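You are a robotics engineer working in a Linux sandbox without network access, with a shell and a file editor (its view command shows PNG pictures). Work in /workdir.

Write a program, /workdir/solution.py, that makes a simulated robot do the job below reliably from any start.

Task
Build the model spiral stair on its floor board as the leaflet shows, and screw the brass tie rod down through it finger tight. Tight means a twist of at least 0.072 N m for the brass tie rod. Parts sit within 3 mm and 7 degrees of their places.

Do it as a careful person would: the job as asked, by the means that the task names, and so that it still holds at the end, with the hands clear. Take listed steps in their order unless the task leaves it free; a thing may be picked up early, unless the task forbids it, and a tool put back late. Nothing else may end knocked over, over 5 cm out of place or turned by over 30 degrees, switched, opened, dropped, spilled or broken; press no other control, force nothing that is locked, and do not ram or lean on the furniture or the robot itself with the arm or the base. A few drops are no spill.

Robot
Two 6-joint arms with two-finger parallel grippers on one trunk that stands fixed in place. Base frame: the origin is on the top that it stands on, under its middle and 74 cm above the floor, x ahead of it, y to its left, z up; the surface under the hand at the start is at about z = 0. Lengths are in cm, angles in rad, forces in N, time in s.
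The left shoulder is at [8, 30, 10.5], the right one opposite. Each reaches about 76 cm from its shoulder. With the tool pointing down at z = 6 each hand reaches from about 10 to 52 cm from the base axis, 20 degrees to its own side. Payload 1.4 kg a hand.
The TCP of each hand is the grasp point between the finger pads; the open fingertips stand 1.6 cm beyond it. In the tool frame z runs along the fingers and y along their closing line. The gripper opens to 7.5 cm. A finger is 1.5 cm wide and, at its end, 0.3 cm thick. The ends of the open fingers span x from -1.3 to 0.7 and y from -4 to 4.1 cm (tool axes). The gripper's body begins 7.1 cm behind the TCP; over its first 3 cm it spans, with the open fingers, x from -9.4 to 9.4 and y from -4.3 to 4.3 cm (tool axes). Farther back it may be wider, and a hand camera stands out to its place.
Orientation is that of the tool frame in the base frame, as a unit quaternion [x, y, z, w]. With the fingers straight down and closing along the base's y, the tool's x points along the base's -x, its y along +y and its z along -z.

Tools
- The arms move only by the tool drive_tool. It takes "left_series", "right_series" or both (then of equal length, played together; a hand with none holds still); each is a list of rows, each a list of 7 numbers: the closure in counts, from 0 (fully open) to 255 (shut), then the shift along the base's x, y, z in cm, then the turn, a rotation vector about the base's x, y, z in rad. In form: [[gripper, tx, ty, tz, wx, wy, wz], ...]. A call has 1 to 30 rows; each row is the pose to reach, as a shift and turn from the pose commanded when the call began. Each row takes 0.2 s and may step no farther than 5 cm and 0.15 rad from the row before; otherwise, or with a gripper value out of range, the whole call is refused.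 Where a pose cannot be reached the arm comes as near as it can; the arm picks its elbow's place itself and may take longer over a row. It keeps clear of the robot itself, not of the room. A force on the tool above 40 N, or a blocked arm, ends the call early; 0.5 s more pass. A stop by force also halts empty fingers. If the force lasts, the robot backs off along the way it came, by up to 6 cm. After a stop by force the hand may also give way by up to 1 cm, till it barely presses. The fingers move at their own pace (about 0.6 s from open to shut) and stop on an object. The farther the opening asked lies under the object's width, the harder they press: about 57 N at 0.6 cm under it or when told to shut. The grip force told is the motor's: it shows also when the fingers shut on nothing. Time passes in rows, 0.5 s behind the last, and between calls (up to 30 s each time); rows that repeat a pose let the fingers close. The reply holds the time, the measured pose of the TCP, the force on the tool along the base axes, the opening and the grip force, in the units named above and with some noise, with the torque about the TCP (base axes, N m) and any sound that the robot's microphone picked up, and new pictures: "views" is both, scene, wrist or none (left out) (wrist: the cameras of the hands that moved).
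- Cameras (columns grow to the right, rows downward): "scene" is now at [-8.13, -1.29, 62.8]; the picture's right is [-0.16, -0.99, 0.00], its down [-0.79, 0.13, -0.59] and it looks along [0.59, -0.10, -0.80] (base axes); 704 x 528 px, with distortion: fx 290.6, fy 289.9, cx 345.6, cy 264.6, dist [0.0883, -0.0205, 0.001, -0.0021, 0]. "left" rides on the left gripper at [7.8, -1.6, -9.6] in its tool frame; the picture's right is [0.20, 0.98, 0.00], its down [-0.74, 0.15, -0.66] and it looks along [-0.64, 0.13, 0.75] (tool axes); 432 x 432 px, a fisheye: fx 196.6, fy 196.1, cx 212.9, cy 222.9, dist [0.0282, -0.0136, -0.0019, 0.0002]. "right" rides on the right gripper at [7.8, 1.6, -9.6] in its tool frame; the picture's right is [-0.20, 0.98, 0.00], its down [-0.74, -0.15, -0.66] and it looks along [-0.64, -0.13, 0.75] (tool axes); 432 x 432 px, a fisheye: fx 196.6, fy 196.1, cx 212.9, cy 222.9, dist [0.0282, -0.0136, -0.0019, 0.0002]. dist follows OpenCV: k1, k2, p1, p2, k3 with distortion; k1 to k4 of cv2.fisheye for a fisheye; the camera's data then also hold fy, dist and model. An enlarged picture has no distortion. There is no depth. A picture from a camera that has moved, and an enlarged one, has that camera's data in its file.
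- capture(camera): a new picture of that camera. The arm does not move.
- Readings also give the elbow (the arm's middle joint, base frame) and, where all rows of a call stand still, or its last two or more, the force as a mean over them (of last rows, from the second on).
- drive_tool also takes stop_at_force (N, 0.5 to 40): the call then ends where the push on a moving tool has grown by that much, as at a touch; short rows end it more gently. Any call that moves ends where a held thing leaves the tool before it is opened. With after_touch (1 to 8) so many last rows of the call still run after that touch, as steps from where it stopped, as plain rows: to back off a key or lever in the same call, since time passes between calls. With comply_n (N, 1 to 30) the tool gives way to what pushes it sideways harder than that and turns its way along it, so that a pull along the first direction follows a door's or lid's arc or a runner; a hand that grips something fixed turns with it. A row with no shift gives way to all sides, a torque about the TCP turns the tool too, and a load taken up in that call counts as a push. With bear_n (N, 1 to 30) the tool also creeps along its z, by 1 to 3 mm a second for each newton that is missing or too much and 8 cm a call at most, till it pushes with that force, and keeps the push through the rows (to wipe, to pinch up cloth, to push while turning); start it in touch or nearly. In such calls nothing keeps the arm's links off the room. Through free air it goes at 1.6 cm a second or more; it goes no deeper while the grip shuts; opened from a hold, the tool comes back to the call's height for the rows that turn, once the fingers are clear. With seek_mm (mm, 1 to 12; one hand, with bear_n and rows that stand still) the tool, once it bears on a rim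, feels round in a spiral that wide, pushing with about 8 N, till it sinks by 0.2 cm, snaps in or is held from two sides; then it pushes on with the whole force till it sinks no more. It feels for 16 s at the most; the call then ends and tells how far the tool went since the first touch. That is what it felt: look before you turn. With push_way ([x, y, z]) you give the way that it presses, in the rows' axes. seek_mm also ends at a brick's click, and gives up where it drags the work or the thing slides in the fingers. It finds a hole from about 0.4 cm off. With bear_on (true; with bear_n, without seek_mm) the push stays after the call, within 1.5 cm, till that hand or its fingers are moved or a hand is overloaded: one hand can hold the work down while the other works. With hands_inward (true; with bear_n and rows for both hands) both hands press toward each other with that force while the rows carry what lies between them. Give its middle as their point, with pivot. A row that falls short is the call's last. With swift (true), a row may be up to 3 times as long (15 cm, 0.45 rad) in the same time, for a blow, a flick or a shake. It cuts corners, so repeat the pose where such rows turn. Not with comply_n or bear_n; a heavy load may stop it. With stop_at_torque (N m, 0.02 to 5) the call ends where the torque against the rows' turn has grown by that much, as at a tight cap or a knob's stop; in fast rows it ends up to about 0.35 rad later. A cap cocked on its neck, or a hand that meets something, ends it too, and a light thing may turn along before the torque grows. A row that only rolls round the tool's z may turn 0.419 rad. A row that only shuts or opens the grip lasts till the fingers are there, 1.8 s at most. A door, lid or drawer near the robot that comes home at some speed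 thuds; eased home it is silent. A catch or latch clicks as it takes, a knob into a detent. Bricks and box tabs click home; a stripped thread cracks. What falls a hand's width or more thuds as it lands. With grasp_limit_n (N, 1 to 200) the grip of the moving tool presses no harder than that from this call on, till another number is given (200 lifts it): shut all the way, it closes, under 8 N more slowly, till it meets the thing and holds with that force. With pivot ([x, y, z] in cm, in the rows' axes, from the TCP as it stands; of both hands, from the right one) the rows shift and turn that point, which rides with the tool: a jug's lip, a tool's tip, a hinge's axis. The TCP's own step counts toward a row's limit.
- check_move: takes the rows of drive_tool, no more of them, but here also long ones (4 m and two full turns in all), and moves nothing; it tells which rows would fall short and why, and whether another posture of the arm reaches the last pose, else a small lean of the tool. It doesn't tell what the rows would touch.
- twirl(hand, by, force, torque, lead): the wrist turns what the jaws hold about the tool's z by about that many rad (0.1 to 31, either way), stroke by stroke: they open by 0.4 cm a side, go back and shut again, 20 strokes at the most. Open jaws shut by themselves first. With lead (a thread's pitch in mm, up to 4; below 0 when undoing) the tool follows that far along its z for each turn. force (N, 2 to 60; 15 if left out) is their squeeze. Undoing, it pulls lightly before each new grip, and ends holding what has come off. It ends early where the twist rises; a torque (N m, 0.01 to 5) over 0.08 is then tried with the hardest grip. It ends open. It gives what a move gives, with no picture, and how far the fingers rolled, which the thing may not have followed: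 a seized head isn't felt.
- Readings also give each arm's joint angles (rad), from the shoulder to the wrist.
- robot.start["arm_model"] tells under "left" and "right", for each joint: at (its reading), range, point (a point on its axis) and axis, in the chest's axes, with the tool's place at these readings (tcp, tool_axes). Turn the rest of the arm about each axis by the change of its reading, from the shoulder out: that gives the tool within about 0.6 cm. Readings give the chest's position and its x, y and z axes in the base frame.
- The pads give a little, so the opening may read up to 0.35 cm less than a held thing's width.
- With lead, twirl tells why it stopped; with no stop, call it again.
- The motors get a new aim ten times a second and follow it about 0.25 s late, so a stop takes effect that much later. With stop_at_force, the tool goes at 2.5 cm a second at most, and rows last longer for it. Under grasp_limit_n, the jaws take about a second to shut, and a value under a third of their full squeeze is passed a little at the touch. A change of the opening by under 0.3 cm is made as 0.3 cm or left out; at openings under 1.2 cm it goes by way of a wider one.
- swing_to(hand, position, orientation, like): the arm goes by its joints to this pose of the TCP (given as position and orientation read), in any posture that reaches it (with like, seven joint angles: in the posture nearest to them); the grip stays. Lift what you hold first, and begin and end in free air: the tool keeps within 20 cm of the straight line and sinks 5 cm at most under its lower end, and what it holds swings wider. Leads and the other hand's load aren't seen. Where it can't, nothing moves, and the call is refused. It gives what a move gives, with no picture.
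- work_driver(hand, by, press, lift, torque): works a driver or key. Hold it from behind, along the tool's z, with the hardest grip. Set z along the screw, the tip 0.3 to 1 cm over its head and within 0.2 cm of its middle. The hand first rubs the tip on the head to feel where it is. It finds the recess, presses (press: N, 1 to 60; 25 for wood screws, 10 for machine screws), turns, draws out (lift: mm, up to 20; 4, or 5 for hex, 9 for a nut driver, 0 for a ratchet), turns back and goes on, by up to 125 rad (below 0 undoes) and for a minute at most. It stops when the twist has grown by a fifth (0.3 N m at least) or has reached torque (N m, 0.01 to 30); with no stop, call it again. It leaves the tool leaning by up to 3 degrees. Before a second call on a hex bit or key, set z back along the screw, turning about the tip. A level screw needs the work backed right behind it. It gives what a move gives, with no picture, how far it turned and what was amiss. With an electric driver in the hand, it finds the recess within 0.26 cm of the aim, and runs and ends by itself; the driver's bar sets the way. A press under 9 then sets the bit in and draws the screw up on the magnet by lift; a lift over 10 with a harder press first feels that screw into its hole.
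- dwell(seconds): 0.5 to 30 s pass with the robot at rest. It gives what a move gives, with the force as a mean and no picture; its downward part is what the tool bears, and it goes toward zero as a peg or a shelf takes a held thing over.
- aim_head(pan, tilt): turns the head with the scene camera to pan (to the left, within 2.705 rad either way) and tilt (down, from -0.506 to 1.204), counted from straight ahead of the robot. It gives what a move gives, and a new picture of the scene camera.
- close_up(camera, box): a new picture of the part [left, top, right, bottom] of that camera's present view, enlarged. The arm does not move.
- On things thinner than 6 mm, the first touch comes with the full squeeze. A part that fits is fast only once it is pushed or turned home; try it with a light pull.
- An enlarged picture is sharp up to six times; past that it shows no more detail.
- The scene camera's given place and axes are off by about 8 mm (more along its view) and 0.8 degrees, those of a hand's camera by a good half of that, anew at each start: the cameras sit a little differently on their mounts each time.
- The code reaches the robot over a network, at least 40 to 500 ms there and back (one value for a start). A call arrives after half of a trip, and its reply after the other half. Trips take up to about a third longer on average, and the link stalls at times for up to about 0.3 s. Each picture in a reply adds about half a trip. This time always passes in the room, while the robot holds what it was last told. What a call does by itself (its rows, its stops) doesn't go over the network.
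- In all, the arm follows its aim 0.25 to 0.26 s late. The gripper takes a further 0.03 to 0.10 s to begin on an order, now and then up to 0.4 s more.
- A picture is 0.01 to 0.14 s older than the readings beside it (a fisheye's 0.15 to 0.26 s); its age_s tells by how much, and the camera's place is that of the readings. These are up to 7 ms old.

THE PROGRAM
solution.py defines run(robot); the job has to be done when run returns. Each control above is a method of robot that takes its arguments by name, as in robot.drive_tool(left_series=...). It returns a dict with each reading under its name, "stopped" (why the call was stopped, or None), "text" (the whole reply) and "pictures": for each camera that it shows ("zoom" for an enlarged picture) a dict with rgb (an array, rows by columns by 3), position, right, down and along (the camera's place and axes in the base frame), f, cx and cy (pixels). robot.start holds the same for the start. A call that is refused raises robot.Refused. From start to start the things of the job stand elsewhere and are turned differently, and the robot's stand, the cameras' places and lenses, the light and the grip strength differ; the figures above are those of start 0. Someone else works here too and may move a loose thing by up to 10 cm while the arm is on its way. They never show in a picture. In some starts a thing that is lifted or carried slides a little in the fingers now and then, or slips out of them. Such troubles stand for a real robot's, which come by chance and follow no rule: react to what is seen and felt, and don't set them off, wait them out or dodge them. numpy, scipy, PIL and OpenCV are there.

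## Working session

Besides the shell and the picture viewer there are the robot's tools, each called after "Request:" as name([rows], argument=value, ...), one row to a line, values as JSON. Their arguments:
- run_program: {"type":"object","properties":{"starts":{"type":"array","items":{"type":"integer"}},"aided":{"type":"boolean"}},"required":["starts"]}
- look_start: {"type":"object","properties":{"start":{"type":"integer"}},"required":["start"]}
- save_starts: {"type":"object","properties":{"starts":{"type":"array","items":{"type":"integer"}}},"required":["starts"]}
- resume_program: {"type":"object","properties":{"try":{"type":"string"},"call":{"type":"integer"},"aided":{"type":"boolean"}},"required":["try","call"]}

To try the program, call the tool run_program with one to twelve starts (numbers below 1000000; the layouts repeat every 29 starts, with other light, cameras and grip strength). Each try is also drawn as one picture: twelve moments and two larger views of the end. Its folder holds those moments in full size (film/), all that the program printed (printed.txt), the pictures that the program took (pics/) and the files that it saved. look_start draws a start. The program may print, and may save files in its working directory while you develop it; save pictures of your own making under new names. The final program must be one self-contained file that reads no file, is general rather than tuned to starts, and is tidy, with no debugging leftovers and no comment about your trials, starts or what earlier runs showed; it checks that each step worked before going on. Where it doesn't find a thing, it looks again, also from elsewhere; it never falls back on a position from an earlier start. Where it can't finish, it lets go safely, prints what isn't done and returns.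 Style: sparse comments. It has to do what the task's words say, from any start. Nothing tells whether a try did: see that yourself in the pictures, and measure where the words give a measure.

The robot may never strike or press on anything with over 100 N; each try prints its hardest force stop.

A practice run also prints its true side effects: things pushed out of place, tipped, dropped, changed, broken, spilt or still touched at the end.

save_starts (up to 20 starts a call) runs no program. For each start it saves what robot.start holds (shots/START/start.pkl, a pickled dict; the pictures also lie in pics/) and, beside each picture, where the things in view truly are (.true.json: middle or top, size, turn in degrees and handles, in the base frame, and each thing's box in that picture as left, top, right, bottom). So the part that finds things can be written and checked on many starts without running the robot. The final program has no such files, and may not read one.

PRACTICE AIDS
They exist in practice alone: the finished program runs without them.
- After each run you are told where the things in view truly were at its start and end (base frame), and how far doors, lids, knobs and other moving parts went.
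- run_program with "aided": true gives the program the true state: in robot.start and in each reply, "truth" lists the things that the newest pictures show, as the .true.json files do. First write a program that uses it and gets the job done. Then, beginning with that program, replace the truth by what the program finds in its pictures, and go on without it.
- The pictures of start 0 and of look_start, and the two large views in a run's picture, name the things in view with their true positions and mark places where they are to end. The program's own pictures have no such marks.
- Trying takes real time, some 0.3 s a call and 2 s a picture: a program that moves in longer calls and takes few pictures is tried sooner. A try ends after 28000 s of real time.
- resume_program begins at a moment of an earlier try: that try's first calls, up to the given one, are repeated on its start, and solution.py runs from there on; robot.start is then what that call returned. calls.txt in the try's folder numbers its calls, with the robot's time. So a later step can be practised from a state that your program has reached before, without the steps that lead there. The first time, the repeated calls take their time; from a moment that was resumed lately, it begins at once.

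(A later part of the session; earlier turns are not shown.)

```bash
cd /workdir && cat src/f_1world.py
```

```text
# ---------------------------------------------------------------- what stands where

HUB_BOX = block([-1.3, 2.5], [-1.3, 1.3], [0, RISE + SPIGOT])


class Thing:
    def __init__(self, kind, T, quality=0.0):
        self.kind, self.T, self.quality = kind, T, quality
        self.failures = 0

    @property
    def body(self):
        return self.kind.solids, self.T

    @property
    def balls(self):
        return carried(self.T, self.kind.balls)

    @property
    def fallen(self):
        return self.T[2, 2] < 0.99 or self.kind is not ROD and self.T[2, 3] > 0.6

    def distance(self, other):
        return np.linalg.norm(self.T[:2, 3] - other.T[:2, 3])


class Hold:
    """A thing in a hand, with its pose L in the tool's frame and, if it is to be set down, the spot for that."""

    def __init__(self, arm, thing, L, spot=None):
        self.arm, self.thing, self.kind, self.L, self.spot = arm, thing, thing.kind, L, spot
        self.gap, self.failures = arm.gap, 0

    @property
    def lost(self):
        return self.arm.gap < 0.85 * self.gap - 0.2


def detect(kinds, view, hiding, low, high, most=7, guesses=()):
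    """Things of these kinds that the view shows between two corners of the table, the surest first."""
    maps, found = evidence(view, hiding), []
    for kind in kinds:
        for score, T in search(kind.pattern, view, maps, low, high, most=most) + [(0.55, T) for T in guesses]:
            if score > 0.4:
                T, share, agree = fit(kind.solids, T, [view], hiding, 1.0 if kind.name == BOARD.name else 0.5,
                                      sigma=(1, 1, 0.5, 0.03, 0.03, 0.2))
                DBG.say('   detect', kind.name, score, show(T), share, agree, level=2)  #D
                if share > 0.6 and agree > 30 and share + score > 1.25:
                    found.append(Thing(kind, T, share + score))
    found.sort(key=lambda f: -f.quality)
    return [f for i, f in enumerate(found) if all(f.distance(g) > 2.2 for g in found[:i])]


def recognise(kinds, view, hiding, place, guesses=()):
    """The part that lies anyhow near this place of an enlarged view, or None."""
    maps, best = evidence(view, hiding), (0, None)
    spots = dark_spots(view, maps, place[:2] - 3, place[:2] + 3, 2)
    guesses = list(guesses) + [pose(T[:3, :3], spot - T[:3, :3] @ HUB_MIDDLE) for T in guesses for spot in spots]
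    for kind in kinds:
        for i, T in enumerate(guesses + [T for spot in spots for T in search_fallen(kind, view, maps, spot)]):
            T = fit(kind.solids, T, [view], hiding, 0.7, sigma=[1] * 3 + [0.01 if i < len(guesses) else 0.3] * 3)[0]
            T, share, agree = fit(kind.solids, T, [view], hiding, 0.25)
            if share > 0.7 and agree > 50 and share * agree > best[0]:
                best = share * agree, Thing(kind, T, share + 0.5)
    DBG.say('recognise', place, len(spots), best[0], best[1] and (best[1].kind.name, best[1].quality, best[1].T[:3, 2], best[1].T[:3, 3]))  #D
    DBG.draw('fallen', [view], [best[1].body] if best[1] else [], hiding)  #D
    return best[1]


def kind_at(level):
    return TREAD if level < TREADS else LANDING


def fit_rod(L, views, others, reach, **options):
    """Fits the rod from several places along its own axis, where its long edges give no hold."""
    fits = []
    for slide in np.linspace(-reach, reach, 1 + 2 * int(reach / 0.25)) if reach >= 0.25 else [0]:
        T = fit(ROD.solids, L @ pose(None, slide * UP), views, others, min(reach, 0.6), **options)[0]
        fits.append(fit(ROD.solids, T, views, others, 0.15, **options))
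    return max(fits, key=lambda f: f[2])


def laid_flat(T, eye):
    """The rod's pose with both ends slid along their lines of sight to where they rest on the table."""
    ends = np.outer([0, ROD_SHAFT], UP)
    heights, rays = apply(ROD_LYING, ends)[:, 2:], apply(T, ends) - eye
    tip, knob = eye + rays * (heights - eye[2]) / rays[:, 2:]
    R = rz(math.atan2(knob[1] - tip[1], knob[0] - tip[0])) @ ROD_LYING[:3, :3]
    return pose(R, knob - R @ ends[1])


class World:
    """The board, the stack on it (in the board's frame), the loose parts and the rod."""
    CELLS = np.array([[x, y, 0.5] for x in range(4, 54, 2) for y in range(-84, 86, 2)])

    def __init__(self, link):
        self.link = link
        self.arms = [Arm(link, side) for side in ('left', 'right')]
        self.board = self.rod = self.stand = self.leaflet = self.held = self.whole = None
        self.stack, self.parts = [], []
        self.tight = self.upset = self.rod_drawn = False
        self.back = 44.0
        self.unseen = np.ones(len(self.CELLS))
        self.scene_fix = np.eye(4)

    @property
    def area(self):
        """The corners of the table's part that is to be searched."""
        middle, half = (self.board.T[1, 3], 48) if self.board else (0, 56)
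        return np.array([[0, middle - half], [54, middle + half]])

    def stacked(self, levels=None):
        """The parts on the board; with levels, as they will stand when there are so many."""
        poses = self.stack if levels is None else [seat(k) for k in range(levels)]
        return [Thing(kind_at(k), self.board.T @ T) for k, T in enumerate(poses)]

    def stair_model(self):
        return BOARD.solids + [s for k, T in enumerate(self.stack) for s in placed(kind_at(k).solids, T)]

    def stair(self, view):
        """The board with its stack as one thing to search this view for."""
        kind = copy.copy(BOARD)
        kind.solids = self.stair_model()
        if self.stack:
            kind.pattern = seen_pattern(kind.solids, apply(inv(self.board.T), view.eye))
        return kind

    def fixed(self, levels=None):
        return [t for t in (self.board, self.rod, self.stand) if t] + (self.stacked(levels) if self.board else [])

    def things(self, skip=None):
        return [t for t in self.fixed() + self.parts if t is not skip]

    def missing(self, kind):
        return (TREADS if kind is TREAD else 1) - sum(t.kind is kind for t in self.things() + [self.held] if t)

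    def load(self, arm):
        if self.held and self.held.arm is arm:
            return carried(self.held.L, self.held.kind.balls)
        return None

    def room(self, arm, things):
        """What this arm has to keep clear of, with the other one parked."""
        balls = [strung([0, 0, 3], [0, 0, 55], 3.3), np.c_[ring(3, 1.5, 10), np.full(10, 2)]]
        bases = np.array([a.chain.base for a in self.arms])
        for base in bases:
            balls.append(strung(base + UP, base + 10.8 * UP, 5.2))
            balls += [strung(base + [x, -8.3, z], base + [x, 8.3, z], r) for x, z, r in ((-2, 0, 1.9), (2, 0, 1.9), (0, 2.7, 2.9))]
        other = self.arms[arm is self.arms[0]]
        T, joints = other.chain.links(other.parked)
        line = np.vstack([joints, joints[3], apply(T, [[-4.4, 0, -7], [0, 0, -1]])])
        balls += [strung(a, b, 6.0) for a, b in zip(line, line[1:])] + [strung(*apply(T, [[0, 0, -12], [8, 0, -10]]), 3)]
        self.back = max([self.back] + [max(t.balls[:, 0].max() + 0.8, t.T[0, 3] + 5) for t in self.things()])
        obstacles = np.vstack([t.balls for t in things + [self.leaflet] if t] + [np.zeros((0, 4))])
        return Room(obstacles, np.vstack(balls), 18.6 if self.missing(ROD) else 6.5, self.back, bases)

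    def arm_bodies(self):
        bodies = []
        for arm in self.arms:
            T, joints = arm.links(arm.joints)
            line = np.vstack([arm.chain.base, joints])
            links = list(zip(line, line[1:])) + [(joints[3], apply(T, np.array([-4.4, 0, -9])))]
            bodies += [([Solid(tube(a, b, 4.2), HAND) for a, b in links], np.eye(4)), (arm.body()[0], T)]
        if self.held:
            bodies.append((self.held.kind.solids, self.held.arm.tool @ self.held.L))
        return bodies

    def scene(self, points=None):
        """A picture of the scene camera; with points, an enlarged one that takes them in."""
        box = None
        if points is not None:
            uv, size = self.whole.project(points), np.array([self.whole.w, self.whole.h])
            half = size * np.clip((np.ptp(uv, axis=0) / size).max(), 1 / 6, 1) / 2
            middle = np.clip((uv.min(0) + uv.max(0)) / 2, half, size - half)
            box = np.r_[middle - half, middle + half]
        return self.link.picture('scene', box).moved(self.scene_fix)

    def pick_out(self, kind, hiding):
        """One large thing anywhere on the table, from the scene camera."""
        for score, guess in search(kind.pattern, self.whole, evidence(self.whole, hiding), *self.area, cell=0.4, most=3):
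            close = self.scene(apply(guess, block([-11, 11], [-11, 11], [0, 14])))
            for found in detect([kind], close, hiding, guess[:2, 3] - 3, guess[:2, 3] + 3, 1):
                DBG.say(kind.name, show(found.T), found.quality)  #D
                DBG.draw('find', [close], [(kind.solids, found.T)])  #D
                return found.T
        return None

    def find_board(self):
        self.whole = self.scene()
        T = self.pick_out(self.stair(self.whole), self.arm_bodies())
        if T is None and self.stack:
            T = self.pick_out(BOARD, self.arm_bodies())
        if T is not None:
            self.board = Thing(BOARD, upright(T))
            level = self.board.T @ inv(T)
            self.scene_fix, self.whole = level @ self.scene_fix, self.whole.moved(level)
        return T is not None

    def board_in_place(self):
        view = self.scene(apply(self.board.T, block([-10, 10], [-10, 10], [0, 8])))
        T, share, agree = fit(self.stair_model(), self.board.T, [view], self.arm_bodies(), 0.5)
        DBG.say('board in place', between(self.board.T, T) * U, share, agree)  #D
        return share > 0.5 and agree > 60 and np.linalg.norm(between(self.board.T, T) * [1, 1, 0, 0, 0, 15]) < 0.8

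    def find_stack(self):
        """Looks which part is the topmost: the one that was to come next, the last one or the one before."""
        hiding, known = self.arm_bodies(), self.stack
        for level in range(min(len(known), TREADS), max(len(known) - 3, -1), -1):
            self.stack = known[:level]
            solids, place = kind_at(level).solids, self.board.T @ (known + [seat(level)])[level]
            view = self.scene(apply(place, block([-7, 7], [-7, 7], [-2, 6])))
            others = hiding + [(self.stair_model(), self.board.T)]
            T, share, agree = max((fit(solids, place @ pose(rz(twist)), [view], others, 0.4, sigma=(1, 1, 1e-3, 0.003, 0.003, 0.1))
                                   for twist in (0, -0.06, 0.06)), key=lambda f: f[1])
            miss = between(self.board.T @ seat(level), T)
            DBG.say('stack level', level, miss * U, share, agree)  #D
            DBG.draw('level', [view], [(solids, T)], others)  #D
            if share > 0.5 and agree > 60 and np.linalg.norm(miss[:3]) < 0.45 and np.abs(miss[3:]).max() < 0.12:
                self.stack = [seat(k) @ pose(rz(miss[5] * (k + 1) / (level + 1))) for k in range(level + 1)]
                return True
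            if level < len(known) and share > 0.4:
                self.stack = known
                return False
        self.stack = known if len(known) > 1 else []
        return not self.stack

    def watch(self, guess, reach=0.5, box=HUB_BOX):
        """The scene camera's picture of the column's top and the landing's pose in it; None if it isn't seen."""
        view, hiding = self.scene(apply(guess, box)), self.arm_bodies()
        below = inv(self.stack[-1])
        model = LANDING.solids + [s for T in self.stack[-3:-1] for s in placed(TREAD.solids, below @ T)]
        T = fit(model, guess, [view], hiding, reach, sigma=(1, 1, 0.01, 0.05, 0.05, 0.05))[0]
        T, share, agree = fit(model, T, [view], hiding, 0.15, sigma=(1, 1, 0.01, 0.05, 0.05, 0.05))
        DBG.say('   watch', show(T), share, agree)  #D
        DBG.draw('watch', [view], [(model, T)], hiding)  #D
        return (view, T) if share > 0.6 and agree > 150 else None

    def rod_in_column(self, lowest, highest):
        """The height of the rod's tip, if it stands in the column between these."""
        seen = self.watch(self.board.T @ self.stack[-1], 0.8, block([-2, 2], [-2, 2], [-2, highest + 3]))
        if seen is None:
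            return None
        view, B = seen[0], seen[1] @ inv(self.stack[-1])
        hiding = self.arm_bodies() + [(self.stair_model(), B)]
        T, share, agree = fit_rod(B @ pose(None, (lowest + highest) / 2 * UP), [view], hiding, (highest - lowest) / 2,
                                  sigma=(0.05, 0.05, 1, 1e-3, 1e-3, 1e-3))
        DBG.say('rod in column', show(inv(B) @ T), share, agree)  #D
        DBG.draw('column', [view], [(ROD.solids, T)], hiding)  #D
        return (inv(B) @ T)[2, 3] if share > 0.5 and agree > 20 else None

    def find_rod(self):
        known, self.rod = self.threaded and self.rod.T[2, 3], None
        hiding = self.arm_bodies() + [(self.stair_model(), self.board.T)]
        if len(self.stack) > TREADS:
            height = self.rod_in_column(ROD_REST - 0.5, ROD_REST + 1) or known
            if height:
                self.rod = Thing(ROD, pose(None, self.board.T[:3, 3] + height * UP))
                return
        rack = self.pick_out(RACK, hiding)
        if self.rod_drawn:
            stand = self.stand.T if rack is None else upright(rack)
            if self.rod_stands(stand, hiding):
                rack = stand
            else:
                T = self.lying_rod(hiding + [(STAND.solids, stand)])
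                if T is not None:
                    self.rod = Thing(ROD, T)
                    return
        if rack is not None:
            self.put_rack(rack)

    def rod_stands(self, stand, hiding):
        """Whether the scene camera shows the rod in a stand at this pose."""
        view = self.scene(apply(stand, block([-3, 3], [-3, 3], [STAND_Z - 1, ROD_SHAFT + 4])))
        T, share, agree = fit_rod(raised(stand, ROD_FOOT), [view], hiding + [(STAND.solids, stand)], 0.75)
        DBG.say('   rod stands', between(stand, T) * U, share, agree)  #D
        DBG.draw('stands', [view], [(ROD.solids, T)], hiding)  #D
        return share > 0.6 and agree > 60

    def lying_rod(self, hiding):
        """The rod's pose if the scene camera shows it lying on the table."""
        for view, low, high in self.tiles():
            score, T = search(ROD.pattern, view, evidence(view, hiding), low, high, ROD_LYING, turns=180, most=1)[0]
            DBG.say('   lying rod', score, T[:3, 3], T[:3, 2])  #D
            if score > 0.55:
                close = self.scene(apply(T, block([-3, 3], [-3, 3], [-2, ROD_SHAFT + 4])))
                T, share, agree = fit_rod(T, [close], hiding, 0.75)
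                DBG.say('   lying rod fit', T[:3, 3], T[:3, 2], share, agree)  #D
                DBG.draw('lying', [close], [(ROD.solids, T)], hiding)  #D
                if share > 0.6 and agree > 60:
                    return laid_flat(T, close.eye)
        return None

    def put_rack(self, T):
        self.rod, self.stand = Thing(ROD, pose(None, [T[0, 3], T[1, 3], ROD_FOOT])), Thing(STAND, upright(T))

    @property
    def threaded(self):
        return self.rod is not None and self.rod.distance(self.board) < 2 and len(self.stack) > TREADS

    def find_leaflet(self):
        maps = evidence(self.whole, self.arm_bodies() + [self.board.body])
        score, T = search(LEAFLET.pattern, self.whole, maps, self.board.T[:2, 3] + [9, -36], (66, self.board.T[1, 3] + 36), cell=0.5, turns=180, most=1)[0]
        DBG.say('leaflet', score, show(T))  #D
        if score > 0.5 and abs(heading(T)) < 0.6:
            self.leaflet, self.back = Thing(LEAFLET, T), max(self.back, T[0, 3] - 0.5)

    def tiles(self):
        """Enlarged pictures of the scene camera that cover the table, each with the corners of its share."""
        xs, ys = np.linspace(*self.area[:, 0], 3), np.linspace(*self.area[:, 1], 4)
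        return [(self.scene(block([x0 - 3, x1 + 3], [y0 - 3, y1 + 3], [0, 7])), (x0 - 1, y0 - 1), (x1 + 1, y1 + 1))
                for (x0, x1), (y0, y1) in itertools.product(zip(xs, xs[1:]), zip(ys, ys[1:]))]

    def find_parts(self):
        hiding, tiles = self.arm_bodies() + [t.body for t in self.fixed()], self.tiles()
        kinds = [TREAD, LANDING] if len(self.stack) < TREADS else [LANDING]
        found = [f for view, low, high in tiles for f in detect(kinds, view, hiding, low, high)]
        for f in sorted(found, key=lambda f: -f.quality):
            if all(f.distance(p) > 2.2 for p in self.parts) and self.missing(f.kind) > 0:
                self.parts.append(Thing(f.kind, upright(f.T), f.quality))
        for tile in tiles:
            self.find_fallen(*tile, self.arm_bodies(), self.scene)

    def find_fallen(self, view, low, high, hiding, enlarge):
        """Once something has gone wrong, looks closely at all that may be a part lying anyhow, while any is missing."""
        if not self.upset or max(self.missing(TREAD), self.missing(LANDING)) <= 0:
            return
        for spot in dark_spots(view, evidence(view, hiding + [t.body for t in self.things()]), low, high, 6):
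            kinds = [kind for kind in (TREAD, LANDING) if self.missing(kind) > 0]
            if kinds:
                close = enlarge(spot + block([-6, 6], [-6, 6], [-1, 4]))
                part = recognise(kinds, close, hiding + [t.body for t in self.things()], spot)
                if part:
                    part.T = self.grounded(part, close.eye)
                    part.T = part.T if part.fallen else upright(part.T)
                    if all(part.distance(p) > 1.5 for p in self.parts):
                        self.parts.append(part)

    def grounded(self, part, eye):
        """A part's pose, slid along the line of sight to where it rests on the table or the board."""
        points = apply(part.T, part.kind.skin)
        slides = np.outer(np.arange(-8, 8, 0.05), unit(points.mean(0) - eye))
        points = apply(inv(self.board.T), points + slides[:, None])
        sunk = (points[..., 2] < 0.08 + FLOOR_Z * (np.abs(points[..., :2]).max(-1) < 8.2)).any(1)
        return pose(None, slides[np.argmax(np.r_[sunk[:-1], True])]) @ part.T

    def sight_fallen(self, arm, part):
        """Corrects a fallen part's pose by a hand camera, and the arm by the ground; tells whether the part is seen."""
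        view = arm.closer(part.balls[:, :3], 1.5)
        hiding = [(arm.body()[0], arm.tool)] + [t.body for t in self.things(part)]
        found = recognise([part.kind], view, hiding, apply(part.T, HUB_MIDDLE), [part.T])
        if found:
            rest = self.grounded(found, view.eye)
            DBG.say('sight fallen', between(part.T, found.T) * U, 'ground', between(found.T, rest)[:3])  #D
            part.T = rest if np.linalg.norm(between(found.T, rest)) < 1.5 else found.T
            part.T = part.T if part.fallen else upright(part.T)
            arm.anchor(inv(arm.tool) @ found.T, part.T)
        return found is not None

    def find_things(self):
        """Finds the rod and the loose parts anew, and weighs where those that aren't found may be."""
        before = np.array([t.T[:3, 3] for t in self.things()])
        self.find_rod()
        self.parts = []
        if len(self.stack) <= TREADS:
            self.find_parts()
        self.unseen = np.exp(-np.square(np.linalg.norm(self.CELLS - self.board.T[:3, 3], axis=1) / 32))
        self.unseen *= np.abs(apply(inv(self.board.T), self.CELLS)).max(1) > 9.5
        self.unseen *= 1 + 4 * (cdist(self.CELLS[:, :2], before[:, :2]).min(1) < 3)
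        self.unseen *= 1 - 0.97 * self.shown(self.whole, self.arm_bodies() + [t.body for t in self.fixed()], self.CELLS)

    @staticmethod
    def shown(view, hiding, cells):
        """How well, from 0 to 1, the view would show a part at each of these places."""
        points = (cells[:, None] + np.vstack([np.zeros(3), ring(2.5, 0, 5)])).reshape(-1, 3)
        rays = points - view.eye
        free = view.inside(view.project(points), 6) & (rays @ view.T[:3, 2] > 0)
        free[free] = cast(hiding, view.eye, unit(rays[free]))[0] > np.linalg.norm(rays[free], axis=1) - 0.3
        sharp = np.clip((40 - np.linalg.norm(cells - view.eye, axis=1)) / 12, 0, 1) if view.fisheye else 1
        return free.reshape(len(cells), -1).mean(1) ** 3 * sharp

    def glance(self, arm, centre, span=14, target=None):
        """Looks at the table with a hand camera; corrects the arm by the parts known, and the parts by the picture."""
        local = arm.look()
        for tool in arm.doubtful_tool():
            hiding = [(arm.body()[0], tool)] + [t.body for t in self.fixed()]
            found = detect([TREAD, LANDING], local.moved(tool), hiding, centre - span, centre + span)
            if found or target is None or target.fallen:
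                break
        pairs = [(p, f, p.T[:2, 3] - f.T[:2, 3]) for f in found for p in self.parts
                 if f.kind is p.kind and not p.fallen and np.abs(between(f.T, p.T)[3:]).max() < 0.17 and f.distance(p) < 3.2]
        if pairs:
            p, f, _ = max(pairs, key=lambda a: sum(np.linalg.norm(a[2] - b[2]) < 1.2 for b in pairs)
                          + 0.5 * (a[0] is target) - 0.01 * np.linalg.norm(a[1].T[:3, 3] - tool[:3, 3]))
            DBG.say('glance innovation', between(f.T, p.T) * U, len(found), len(pairs))  #D
            arm.anchor(inv(tool) @ f.T, p.T)
        view, seen = local.moved(arm.tool), []
        for f in found:
            T = arm.tool @ inv(tool) @ f.T
            T[:3, 3] = view.eye + (T[:3, 3] - view.eye) * view.eye[2] / (view.eye[2] - T[2, 3])
            f.T = upright(T)
            same = [p for p in self.parts if p not in seen and p.distance(f) < 2.5]
            if not same and self.missing(f.kind) <= 0:
                same = [p for p in self.parts if p not in seen and p.kind is f.kind and p.distance(f) < 14
                        and all(p.distance(g) > 2.5 for g in found)]
            if same:
                part = min(same, key=f.distance)
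                sure = f.quality > 1.5 and (part.distance(f) > 3 or np.linalg.norm(f.T[:3, 3] - view.eye) < 24)
                if (sure or part is target and not part.fallen) and (part.kind is f.kind or f.quality > part.quality):
                    if part.distance(f) > 0.8:  #D
                        DBG.say('part moved', show(part.T), show(f.T))  #D
                    part.kind, part.T = f.kind, f.T
                    seen.append(part)
            elif self.missing(f.kind) > 0 and f.quality > 1.4:
                DBG.say('new part', f.kind.name, show(f.T), f.quality)  #D
                self.parts.append(f)
                seen.append(f)
        DBG.draw('glance', [view], [p.body for p in seen], [(arm.body()[0], arm.tool)])  #D
        if target is None:
            self.find_fallen(view, centre - span, centre + span, [(arm.body()[0], arm.tool)], arm.closer)
        near = np.abs(self.CELLS[:, :2] - centre).max(1) < span
        self.unseen[near] *= 1 - 0.9 * self.shown(view, hiding, self.CELLS[near])
        return seen
```

```bash
cd /workdir && cat src/f_2moves.py src/f_5screw.py src/f_6job.py
```

```text
# ---------------------------------------------------------------- getting about and looking round

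class Mover:
    def __init__(self, robot):
        self.link = Link(robot)
        self.world = World(self.link)
        self.arms = self.world.arms
        self.rng = np.random.default_rng(0)

    def wake(self):
        """Calibrates the hand cameras and takes the arms up and out of the scene camera's way."""
        for arm in self.arms:
            arm.calibrate()
            x, y, z = arm.tool[:3, 3]
            corners = [arm.solve(pose(tool_axes(0, tilt), [x, y, height])) for tilt, height in ((0.2, z + 6), (0.5, 25))]
            arm.follow(arm.path([arm.joints] + corners + [arm.parked], 3.5))
        self.link.call('aim_head', pan=0, tilt=1.0)

    def go(self, arm, goals):
        """Takes a free way to the first of these postures, if the robot would also go on to the others."""
        world, route = self.world, None
        if arm.chain.spare(goals).min() > 0:
            route = world.room(arm, world.things()).route(arm, goals[0], arm.gap, world.load(arm))
        if route is None:
            arm.barred.append(np.nan_to_num(goals[-1]))
            raise Barred('there is no free way')
        DBG.say('route', arm.side, len(route), arm.links(route)[0][:, :3, 3].round(0).tolist())  #D
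        arm.check(np.vstack([route, goals[1:]]), len(goals) > 1)
        arm.travel(route)

    def park(self, arm):
        if np.abs(arm.joints - arm.parked).max() > 0.1:
            self.go(arm, arm.parked[None])

    def move(self, arm, *goals):
        for other in self.arms:
            if other is not arm:
                self.park(other)
        self.go(arm, arm.solve(np.array(goals)))

    def back_off(self, arm, margin=2.0):
        """Draws a hand out from among things, upwards or, if empty, also backwards."""
        room, load = self.world.room(arm, self.world.things()), self.world.load(arm)
        for _ in range(4):
            goals = [raised(arm.tool, 3)] + [arm.tool @ pose(None, -3 * UP)] * (load is None)
            goals = [T for T in goals if arm.chain.spare(arm.solve(T)) > 0.01]
            clear = room.clearance(arm, arm.solve(np.array([arm.tool] + goals)), arm.gap, load)
            if clear[0] > margin or not goals:
                return
            arm.line(goals[clear[1:].argmax()], 1.5)

    def draw_back(self, arm):
        """Takes the open fingers off the knob, backwards or, if the joints won't have that, upwards."""
        goals = arm.tool @ pose(None, -4 * UP), raised(arm.tool, 3)
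        arm.line(max(goals, key=lambda T: min(arm.chain.spare(arm.solve(T)), 0.01)), 0.8)

    def vantages(self, arm, cells, hiding):
        """Safe poses of the tool, each with how much of the cells its camera would show."""
        room, n = self.world.room(arm, self.world.things()), 900
        out = self.rng.uniform(-1.6, 1.6, n)
        T = np.tile(np.eye(4), (n, 1, 1))
        T[:, :3, :3] = tool_axes(out + self.rng.uniform(-0.9, 0.9, n), self.rng.uniform(0.05, 0.55, n))
        T[:, :3, 3] = arm.chain.base + np.c_[np.c_[np.cos(out), np.sin(out)] * self.rng.uniform(18, 48, (n, 1)),
                                             self.rng.uniform(room.floor + 5, 27, n)]
        T = T[(arm.chain.spare(arm.solve(T)) > 0.12) & (cdist(T[:, :3, 3], cells).min(1) < 36)]
        if len(T):
            T = T[room.clearance(arm, arm.solve(T), OPEN) >= 3.5]
        return [(self.world.shown(arm.camera.moved(t), hiding + [(arm.body()[0], t)], cells), t, arm) for t in T]

    def explore(self):
        """Looks with the hands where the scene camera can't, while anything is missing."""
        world = self.world
        for _ in range(8):
            if all(world.missing(kind) <= 0 for kind in (TREAD, LANDING, ROD)):
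                return
            weight = world.unseen * (cdist(world.CELLS, np.vstack([t.balls for t in world.things()])[:, :3]).min(1) > 1.5)
            cells = world.CELLS[self.rng.choice(len(weight), 50, p=weight ** 2 / np.square(weight).sum())]
            views = [v for arm in self.arms for v in self.vantages(arm, cells, [t.body for t in world.fixed()])]
            shown, T, arm = max(views, key=lambda v: v[0].sum())
            centre = (shown + 1e-6) @ cells / (shown + 1e-6).sum()
            DBG.say('explore', arm.side, shown.sum(), centre, T[:3, 3])  #D
            with contextlib.suppress(Barred):
                self.acquaint(arm)
                self.move(arm, T)
                world.glance(arm, centre[:2], 20)
                if world.missing(ROD):
                    self.spot_rack(arm, centre)

    def spot_rack(self, arm, centre):
        view = arm.look()
        with contextlib.suppress(Halted):
            rack = self.seek(arm, view, [arm.body()], RACK, pose(None, centre * [1, 1, 0]), 22)
            self.world.put_rack(arm.tool @ rack)
            DBG.say('spotted rack', show(self.world.stand.T), show(arm.tool @ rack))  #D
            DBG.draw('rack', [view], [(RACK.solids, rack)], [arm.body()])  #D

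    def acquaint(self, arm):
        """Has an arm look at the board once, to bring its camera and the scene camera into agreement."""
        world = self.world
        if not arm.acquainted:
            cells = apply(world.board.T, np.vstack([ring(5.5, FLOOR_Z, 4, np.pi / 4), [[0, 0, PEDESTAL_Z]]]))
            views = self.vantages(arm, cells, [t.body for t in (world.rod, world.stand) if t])
            self.move(arm, max(views, key=lambda v: v[0].sum() - 0.03 * np.linalg.norm(v[1][:3, 3] - cells[-1]))[1])
            self.seek_stair(arm, arm.look(), [arm.body()])

    def seek(self, arm, view, hiding, kind, known, span=14):
        """Searches a hand camera's picture for a large thing near its place; gives its pose in the tool's frame."""
        for tool in arm.doubtful_tool():
            found = detect([kind], view.moved(tool), [(s, tool @ T) for s, T in hiding], known[:2, 3] - span, known[:2, 3] + span, 3, [known])
            if found:
                return fit(kind.solids, inv(tool) @ found[0].T, [view], hiding, 0.4)[0]
        raise Halted(f'the {kind.name} is not to be seen')

    def seek_stair(self, arm, view, hiding):
        world = self.world
        B = self.seek(arm, view, hiding, world.stair(view.moved(arm.tool)), world.board.T)
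        DBG.say('seek stair', between(arm.tool @ B, world.board.T) * U)  #D
        DBG.draw('stair', [view], [(world.stair_model(), B)], hiding)  #D
        if np.linalg.norm(between(arm.levelled(B), world.board.T) * [1, 1, 0, 0, 0, 15]) > 1.5 and not world.board_in_place():
            raise Halted('the board has been moved')
        arm.anchor(B, world.board.T)
        arm.acquainted = True

    def fit_stair(self, arm, views, others, reach):
        """The board's pose in the tool's frame, and the share of the stair's edges that agree with it."""
        stair, B = self.world.stair_model(), inv(arm.tool) @ self.world.board.T
        if reach > 0.3:
            B, share, _ = fit(stair, B, views[:1], others, reach)
            if share < 0.55:
                self.seek_stair(arm, views[0], others)
                B = inv(arm.tool) @ self.world.board.T
        return fit(stair, B, views, others, 0.25)[:2]

    def survey(self):
        """Finds everything anew, with the arms out of the way."""
        world = self.world
        for arm in self.arms:
            self.park(arm)
        if not (world.find_board() and world.find_stack()):
            self.look_elsewhere('the stair is not to be seen as it should stand')
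        if world.leaflet is None:
            world.find_leaflet()
        if not world.held:
            world.find_things()
            DBG.say('parts', [(p.kind.name[0], *show(p.T)[[0, 1, 3]].round().tolist()) for p in world.parts])  #D
            self.explore()
            if world.rod is None:
                self.look_elsewhere('the tie rod is not to be seen')

    def look_elsewhere(self, trouble):
        self.link.call('aim_head', pan=self.rng.uniform(-0.4, 0.4), tilt=self.rng.uniform(0.85, 1.15))
        raise Halted(trouble)
# ---------------------------------------------------------------- screwing the rod down

PITCH, TIGHT = 0.07, 0.13


def turning_grasp(yaw, tilt):
    """As knob_grasp, but with the fingertips above the knob's underside, clear of the column."""
    R = tool_axes(yaw, tilt)
    return pose(R, polar(-0.2, yaw, ROD_SHAFT + 0.37) - R @ [0.4, 0, 1.6])


class Crank:
    """One hand's way round the knob."""

    def __init__(self, arm, world, tilt):
        self.arm, self.world, self.tilt = arm, world, tilt

    @property
    def yaw(self):
        return heading(self.arm.tool @ inv(turning_grasp(0, self.tilt)))

    def grasp(self, yaw):
        return self.world.rod.T @ turning_grasp(yaw, self.tilt)

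    def swing(self, goal, press=0.0, stride=0.12, **options):
        yaws = np.linspace(self.yaw, goal, 2 + int(abs(goal - self.yaw) / stride))[1:]
        qs = self.arm.solve(np.array([raised(self.grasp(yaw), -press) for yaw in yaws]))
        if not self.arm.chain.spare(qs).min() > -0.02:
            raise Halted('the knob is out of reach')
        self.arm.follow(qs, **options)

    def stroke(self, goal, press):
        """Turns the gripped knob; tells whether the twist ended that."""
        try:
            self.swing(goal, press, 0.09, stop_at_torque=TIGHT)
        except Halted as stop:
            if 'torque' in str(stop):
                return True
            if 'left the tool' not in str(stop):
                raise
        return False


class Screwer(Threader):
    def plan_turn(self):
        """Arm, tilt and the widest run of yaws, clockwise, through which the hand can turn the knob."""
        plans = []
        stages = [pose(None, self.world.board.T[:3, 3] + (TOP - ROD_SHAFT + h) * UP) for h in (0, 1.0)]
        for arm, tilt in itertools.product(self.arms, (0.3, 0.4, 0.45, 0.5, 0.6, 0.7)):
            cost = effort(arm, self.round_column(arm), stages, np.array([turning_grasp(yaw, tilt) for yaw in YAWS]))
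            for i, j in itertools.combinations(range(len(YAWS)), 2):
                if j - i > 2:
                    plans.append((cost[i:j + 1].max() + 6 * tilt - min(j - i, 10), arm, tilt, YAWS[[j, i]]))
        cost, *plan = min(plans, key=lambda p: p[0])
        DBG.say('turn plan', cost, plan[0].side, plan[1], np.degrees(plan[2]))  #D
        if np.isinf(cost):
            raise Halted('the knob is out of reach')
        return plan

    def sight_knob(self, arm, reach=0.5):
        """Corrects the arm by the knob; gives the gap between the knob and the column."""
        world = self.world
        stair, rod = world.stair_model(), inv(world.board.T) @ world.rod.T
        views = [arm.look()]
        B = self.fit_stair(arm, views, [arm.body(), (ROD.solids, inv(arm.tool) @ world.rod.T)], reach)[0]
        views.append(arm.look(apply(B @ rod, KNOB_BOX), 1.3))
        B, share, _ = fit(stair, B, views, [arm.body(), (ROD.solids, B @ rod)], 0.25)
        B = self.mouth(B, views, [arm.body(), (ROD.solids, B @ rod)], 0.3) @ pose(None, -TOP * UP)
        local, others = [v.moved(inv(B)) for v in views], [(arm.body()[0], inv(B)), (stair, np.eye(4))]
        rod, own, _ = fit_rod(rod, local, others, reach * 0.6, sigma=(0.02, 0.02, 1, 1e-4, 1e-4, 1e-4))
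        knob = apply(rod, ROD_SHAFT * UP)
        DBG.say('sight knob', knob - TOP * UP, 'in hand', apply(B @ rod, [0, 0, ROD_SHAFT + 0.55]), share, own, 'innov', between(arm.tool @ raised(B, 0) @ pose(None, TOP * UP), raised(world.board.T, TOP)) * U)  #D
        DBG.draw('knob', views, [(ROD.solids, B @ rod), (stair, B)], [arm.body()])  #D
        DBG.keep('knob', views, L=B @ rod, B=B, gap=arm.gap)  #D
        if share < 0.45 or own < 0.4:
            raise Halted('the knob is not to be seen')
        arm.anchor(B @ pose(None, knob * [1, 1, 0]), world.board.T)
        return knob[2] - TOP

    def screw(self):
        """Turns the knob in strokes till it lies on the column and twice running stops the hand by its twist."""
        world = self.world
        arm, tilt, (first, last) = self.plan_turn()
        crank, middle = Crank(arm, world, tilt), (first + last) / 2

        def believe(gap):
            world.rod.T = pose(None, world.board.T[:3, 3] + (TOP - ROD_SHAFT + max(gap, 0)) * UP)
            return gap

        self.acquaint(arm)
        self.move(arm, crank.grasp(middle) @ pose(None, -4 * UP))
        believe(self.sight_knob(arm, 1.5))
        arm.line(crank.grasp(middle), 1.2)
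        self.sight_knob(arm)
        for yaw in np.linspace(last, first, 4):
            crank.swing(yaw)
            start = gap = self.sight_knob(arm)
        believe(gap)
        save_state(self, 'crank')  #D
        stops, turned, look = 0, 0.0, False
        while turned < 16 * 2 * np.pi:
            if turned:
                crank.swing(first)
            if look or gap < 0.2 or self.rng.random() < 0.3:
                gap = believe(0.5 * gap + 0.5 * self.sight_knob(arm))
            arm.settle(crank.grasp(first), near=(0.15, 0.15, 0.11), angle=0.035, rounds=3)
            arm.grip(0, 20 if gap > 0.2 else 40)
            press = min(0.1 + 0.01 * turned, 0.3) if gap > start - 0.12 and gap > 0.3 else 0
            stopped = 1.25 < arm.gap < 1.65 and crank.stroke(last, press)
            angle = first - crank.yaw
            DBG.say('STROKE', round(np.degrees(angle)), 'gap', gap, 'grip', arm.gap, arm.read('gripper_force'), 'stopped', stopped, 'M', arm.read('wrist_torque'), DBG.true('brass tie rod'), DBG.true('stair landing')[-1:], DBG.true('stair floor board'))  #D
            arm.grip(2.5, 20)
            stops = stops + 1 if stopped and (angle < 0.7 or not stops) else 0
            if stops >= 2 and gap < 0.17:
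                world.tight = True
                self.draw_back(arm)
                return
            if stops > 4:
                raise Halted('the tie rod binds before it is down')
            gap = believe(gap - PITCH * angle / (2 * np.pi))
            turned, look = turned + max(angle, 1.0), angle < first - last - 0.2
        raise Halted('the tie rod does not come tight')
# ---------------------------------------------------------------- the whole job

class Builder(Screwer):
    SETBACKS = 16

    def __init__(self, robot):
        super().__init__(robot)
        self.troubles = (Halted, robot.Refused, ValueError)

    def advance(self):
        world, hold = self.world, self.world.held
        if hold is None:
            if len(world.stack) <= TREADS:
                self.step()
            elif not world.threaded:
                self.take_rod()
            else:
                self.screw()
        elif hold.kind is ROD:
            self.insert_rod() if hold.failures < 5 else self.lay_rod()
        elif hold.spot is None and hold.kind is kind_at(len(world.stack)) and hold.failures < 2:
            if hold.failures:
                self.in_hand()
            self.place()
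        else:
            self.set_down()

    def recover(self):
        """Opens empty fingers and draws both hands clear."""
        world, hold = self.world, self.world.held
        world.upset = True
        if hold:
            hold.failures += 1
            if hold.lost:
                world.held = None
                world.parts += [hold.thing] * (hold.kind is not ROD)
        for arm in self.arms:
            if world.load(arm) is None and abs(arm.gap - OPEN) > 0.3:
                arm.grip(OPEN)
            self.back_off(arm)

    def proceed(self):
        for _ in range(250):
            try:
                self.advance()
            except Barred:
                DBG.say('BARRED', DBG.where())  #D
                if self.world.held:
                    self.world.held.failures += 1
            DBG.check(self)  #D
            if self.world.tight:
                return
        raise Halted('it goes on for too long')

    def work(self):
        """Does the job, looking at everything anew after each setback; gives the trouble that ended it, if any."""
        trouble = earlier = None
        for _ in range(self.SETBACKS):
            try:
                if trouble:
                    self.recover()
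                    if trouble == earlier and not self.world.held:
                        for arm in self.arms:
                            arm.forget()
                else:
                    self.wake()
                self.survey()
                self.proceed()
            except self.troubles as error:
                trouble, earlier = str(error), trouble
                DBG.say('SETBACK', trouble, DBG.where())  #D
                DBG.setback(self, trouble)  #D
            if self.world.tight:
                return None
        return trouble

    def let_go(self):
        hold = self.world.held
        if hold:
            self.lay_rod() if hold.kind is ROD else self.set_down()

    def withdraw(self):
        """Puts down what a hand may still hold, and takes both arms out of the way."""
        for action in [self.recover, self.let_go] * 3 + [functools.partial(self.park, arm) for arm in self.arms]:
            with contextlib.suppress(*self.troubles):
                action()


def run(robot):
    builder = Builder(robot)
    trouble = builder.work()
    builder.withdraw()
    if trouble:
        world = builder.world
        print(f'Not done ({trouble}): {len(world.stack)} of {TREADS + 1} parts are stacked, and the tie rod is',
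              'not tight.' if world.threaded else 'not in the column.')
```

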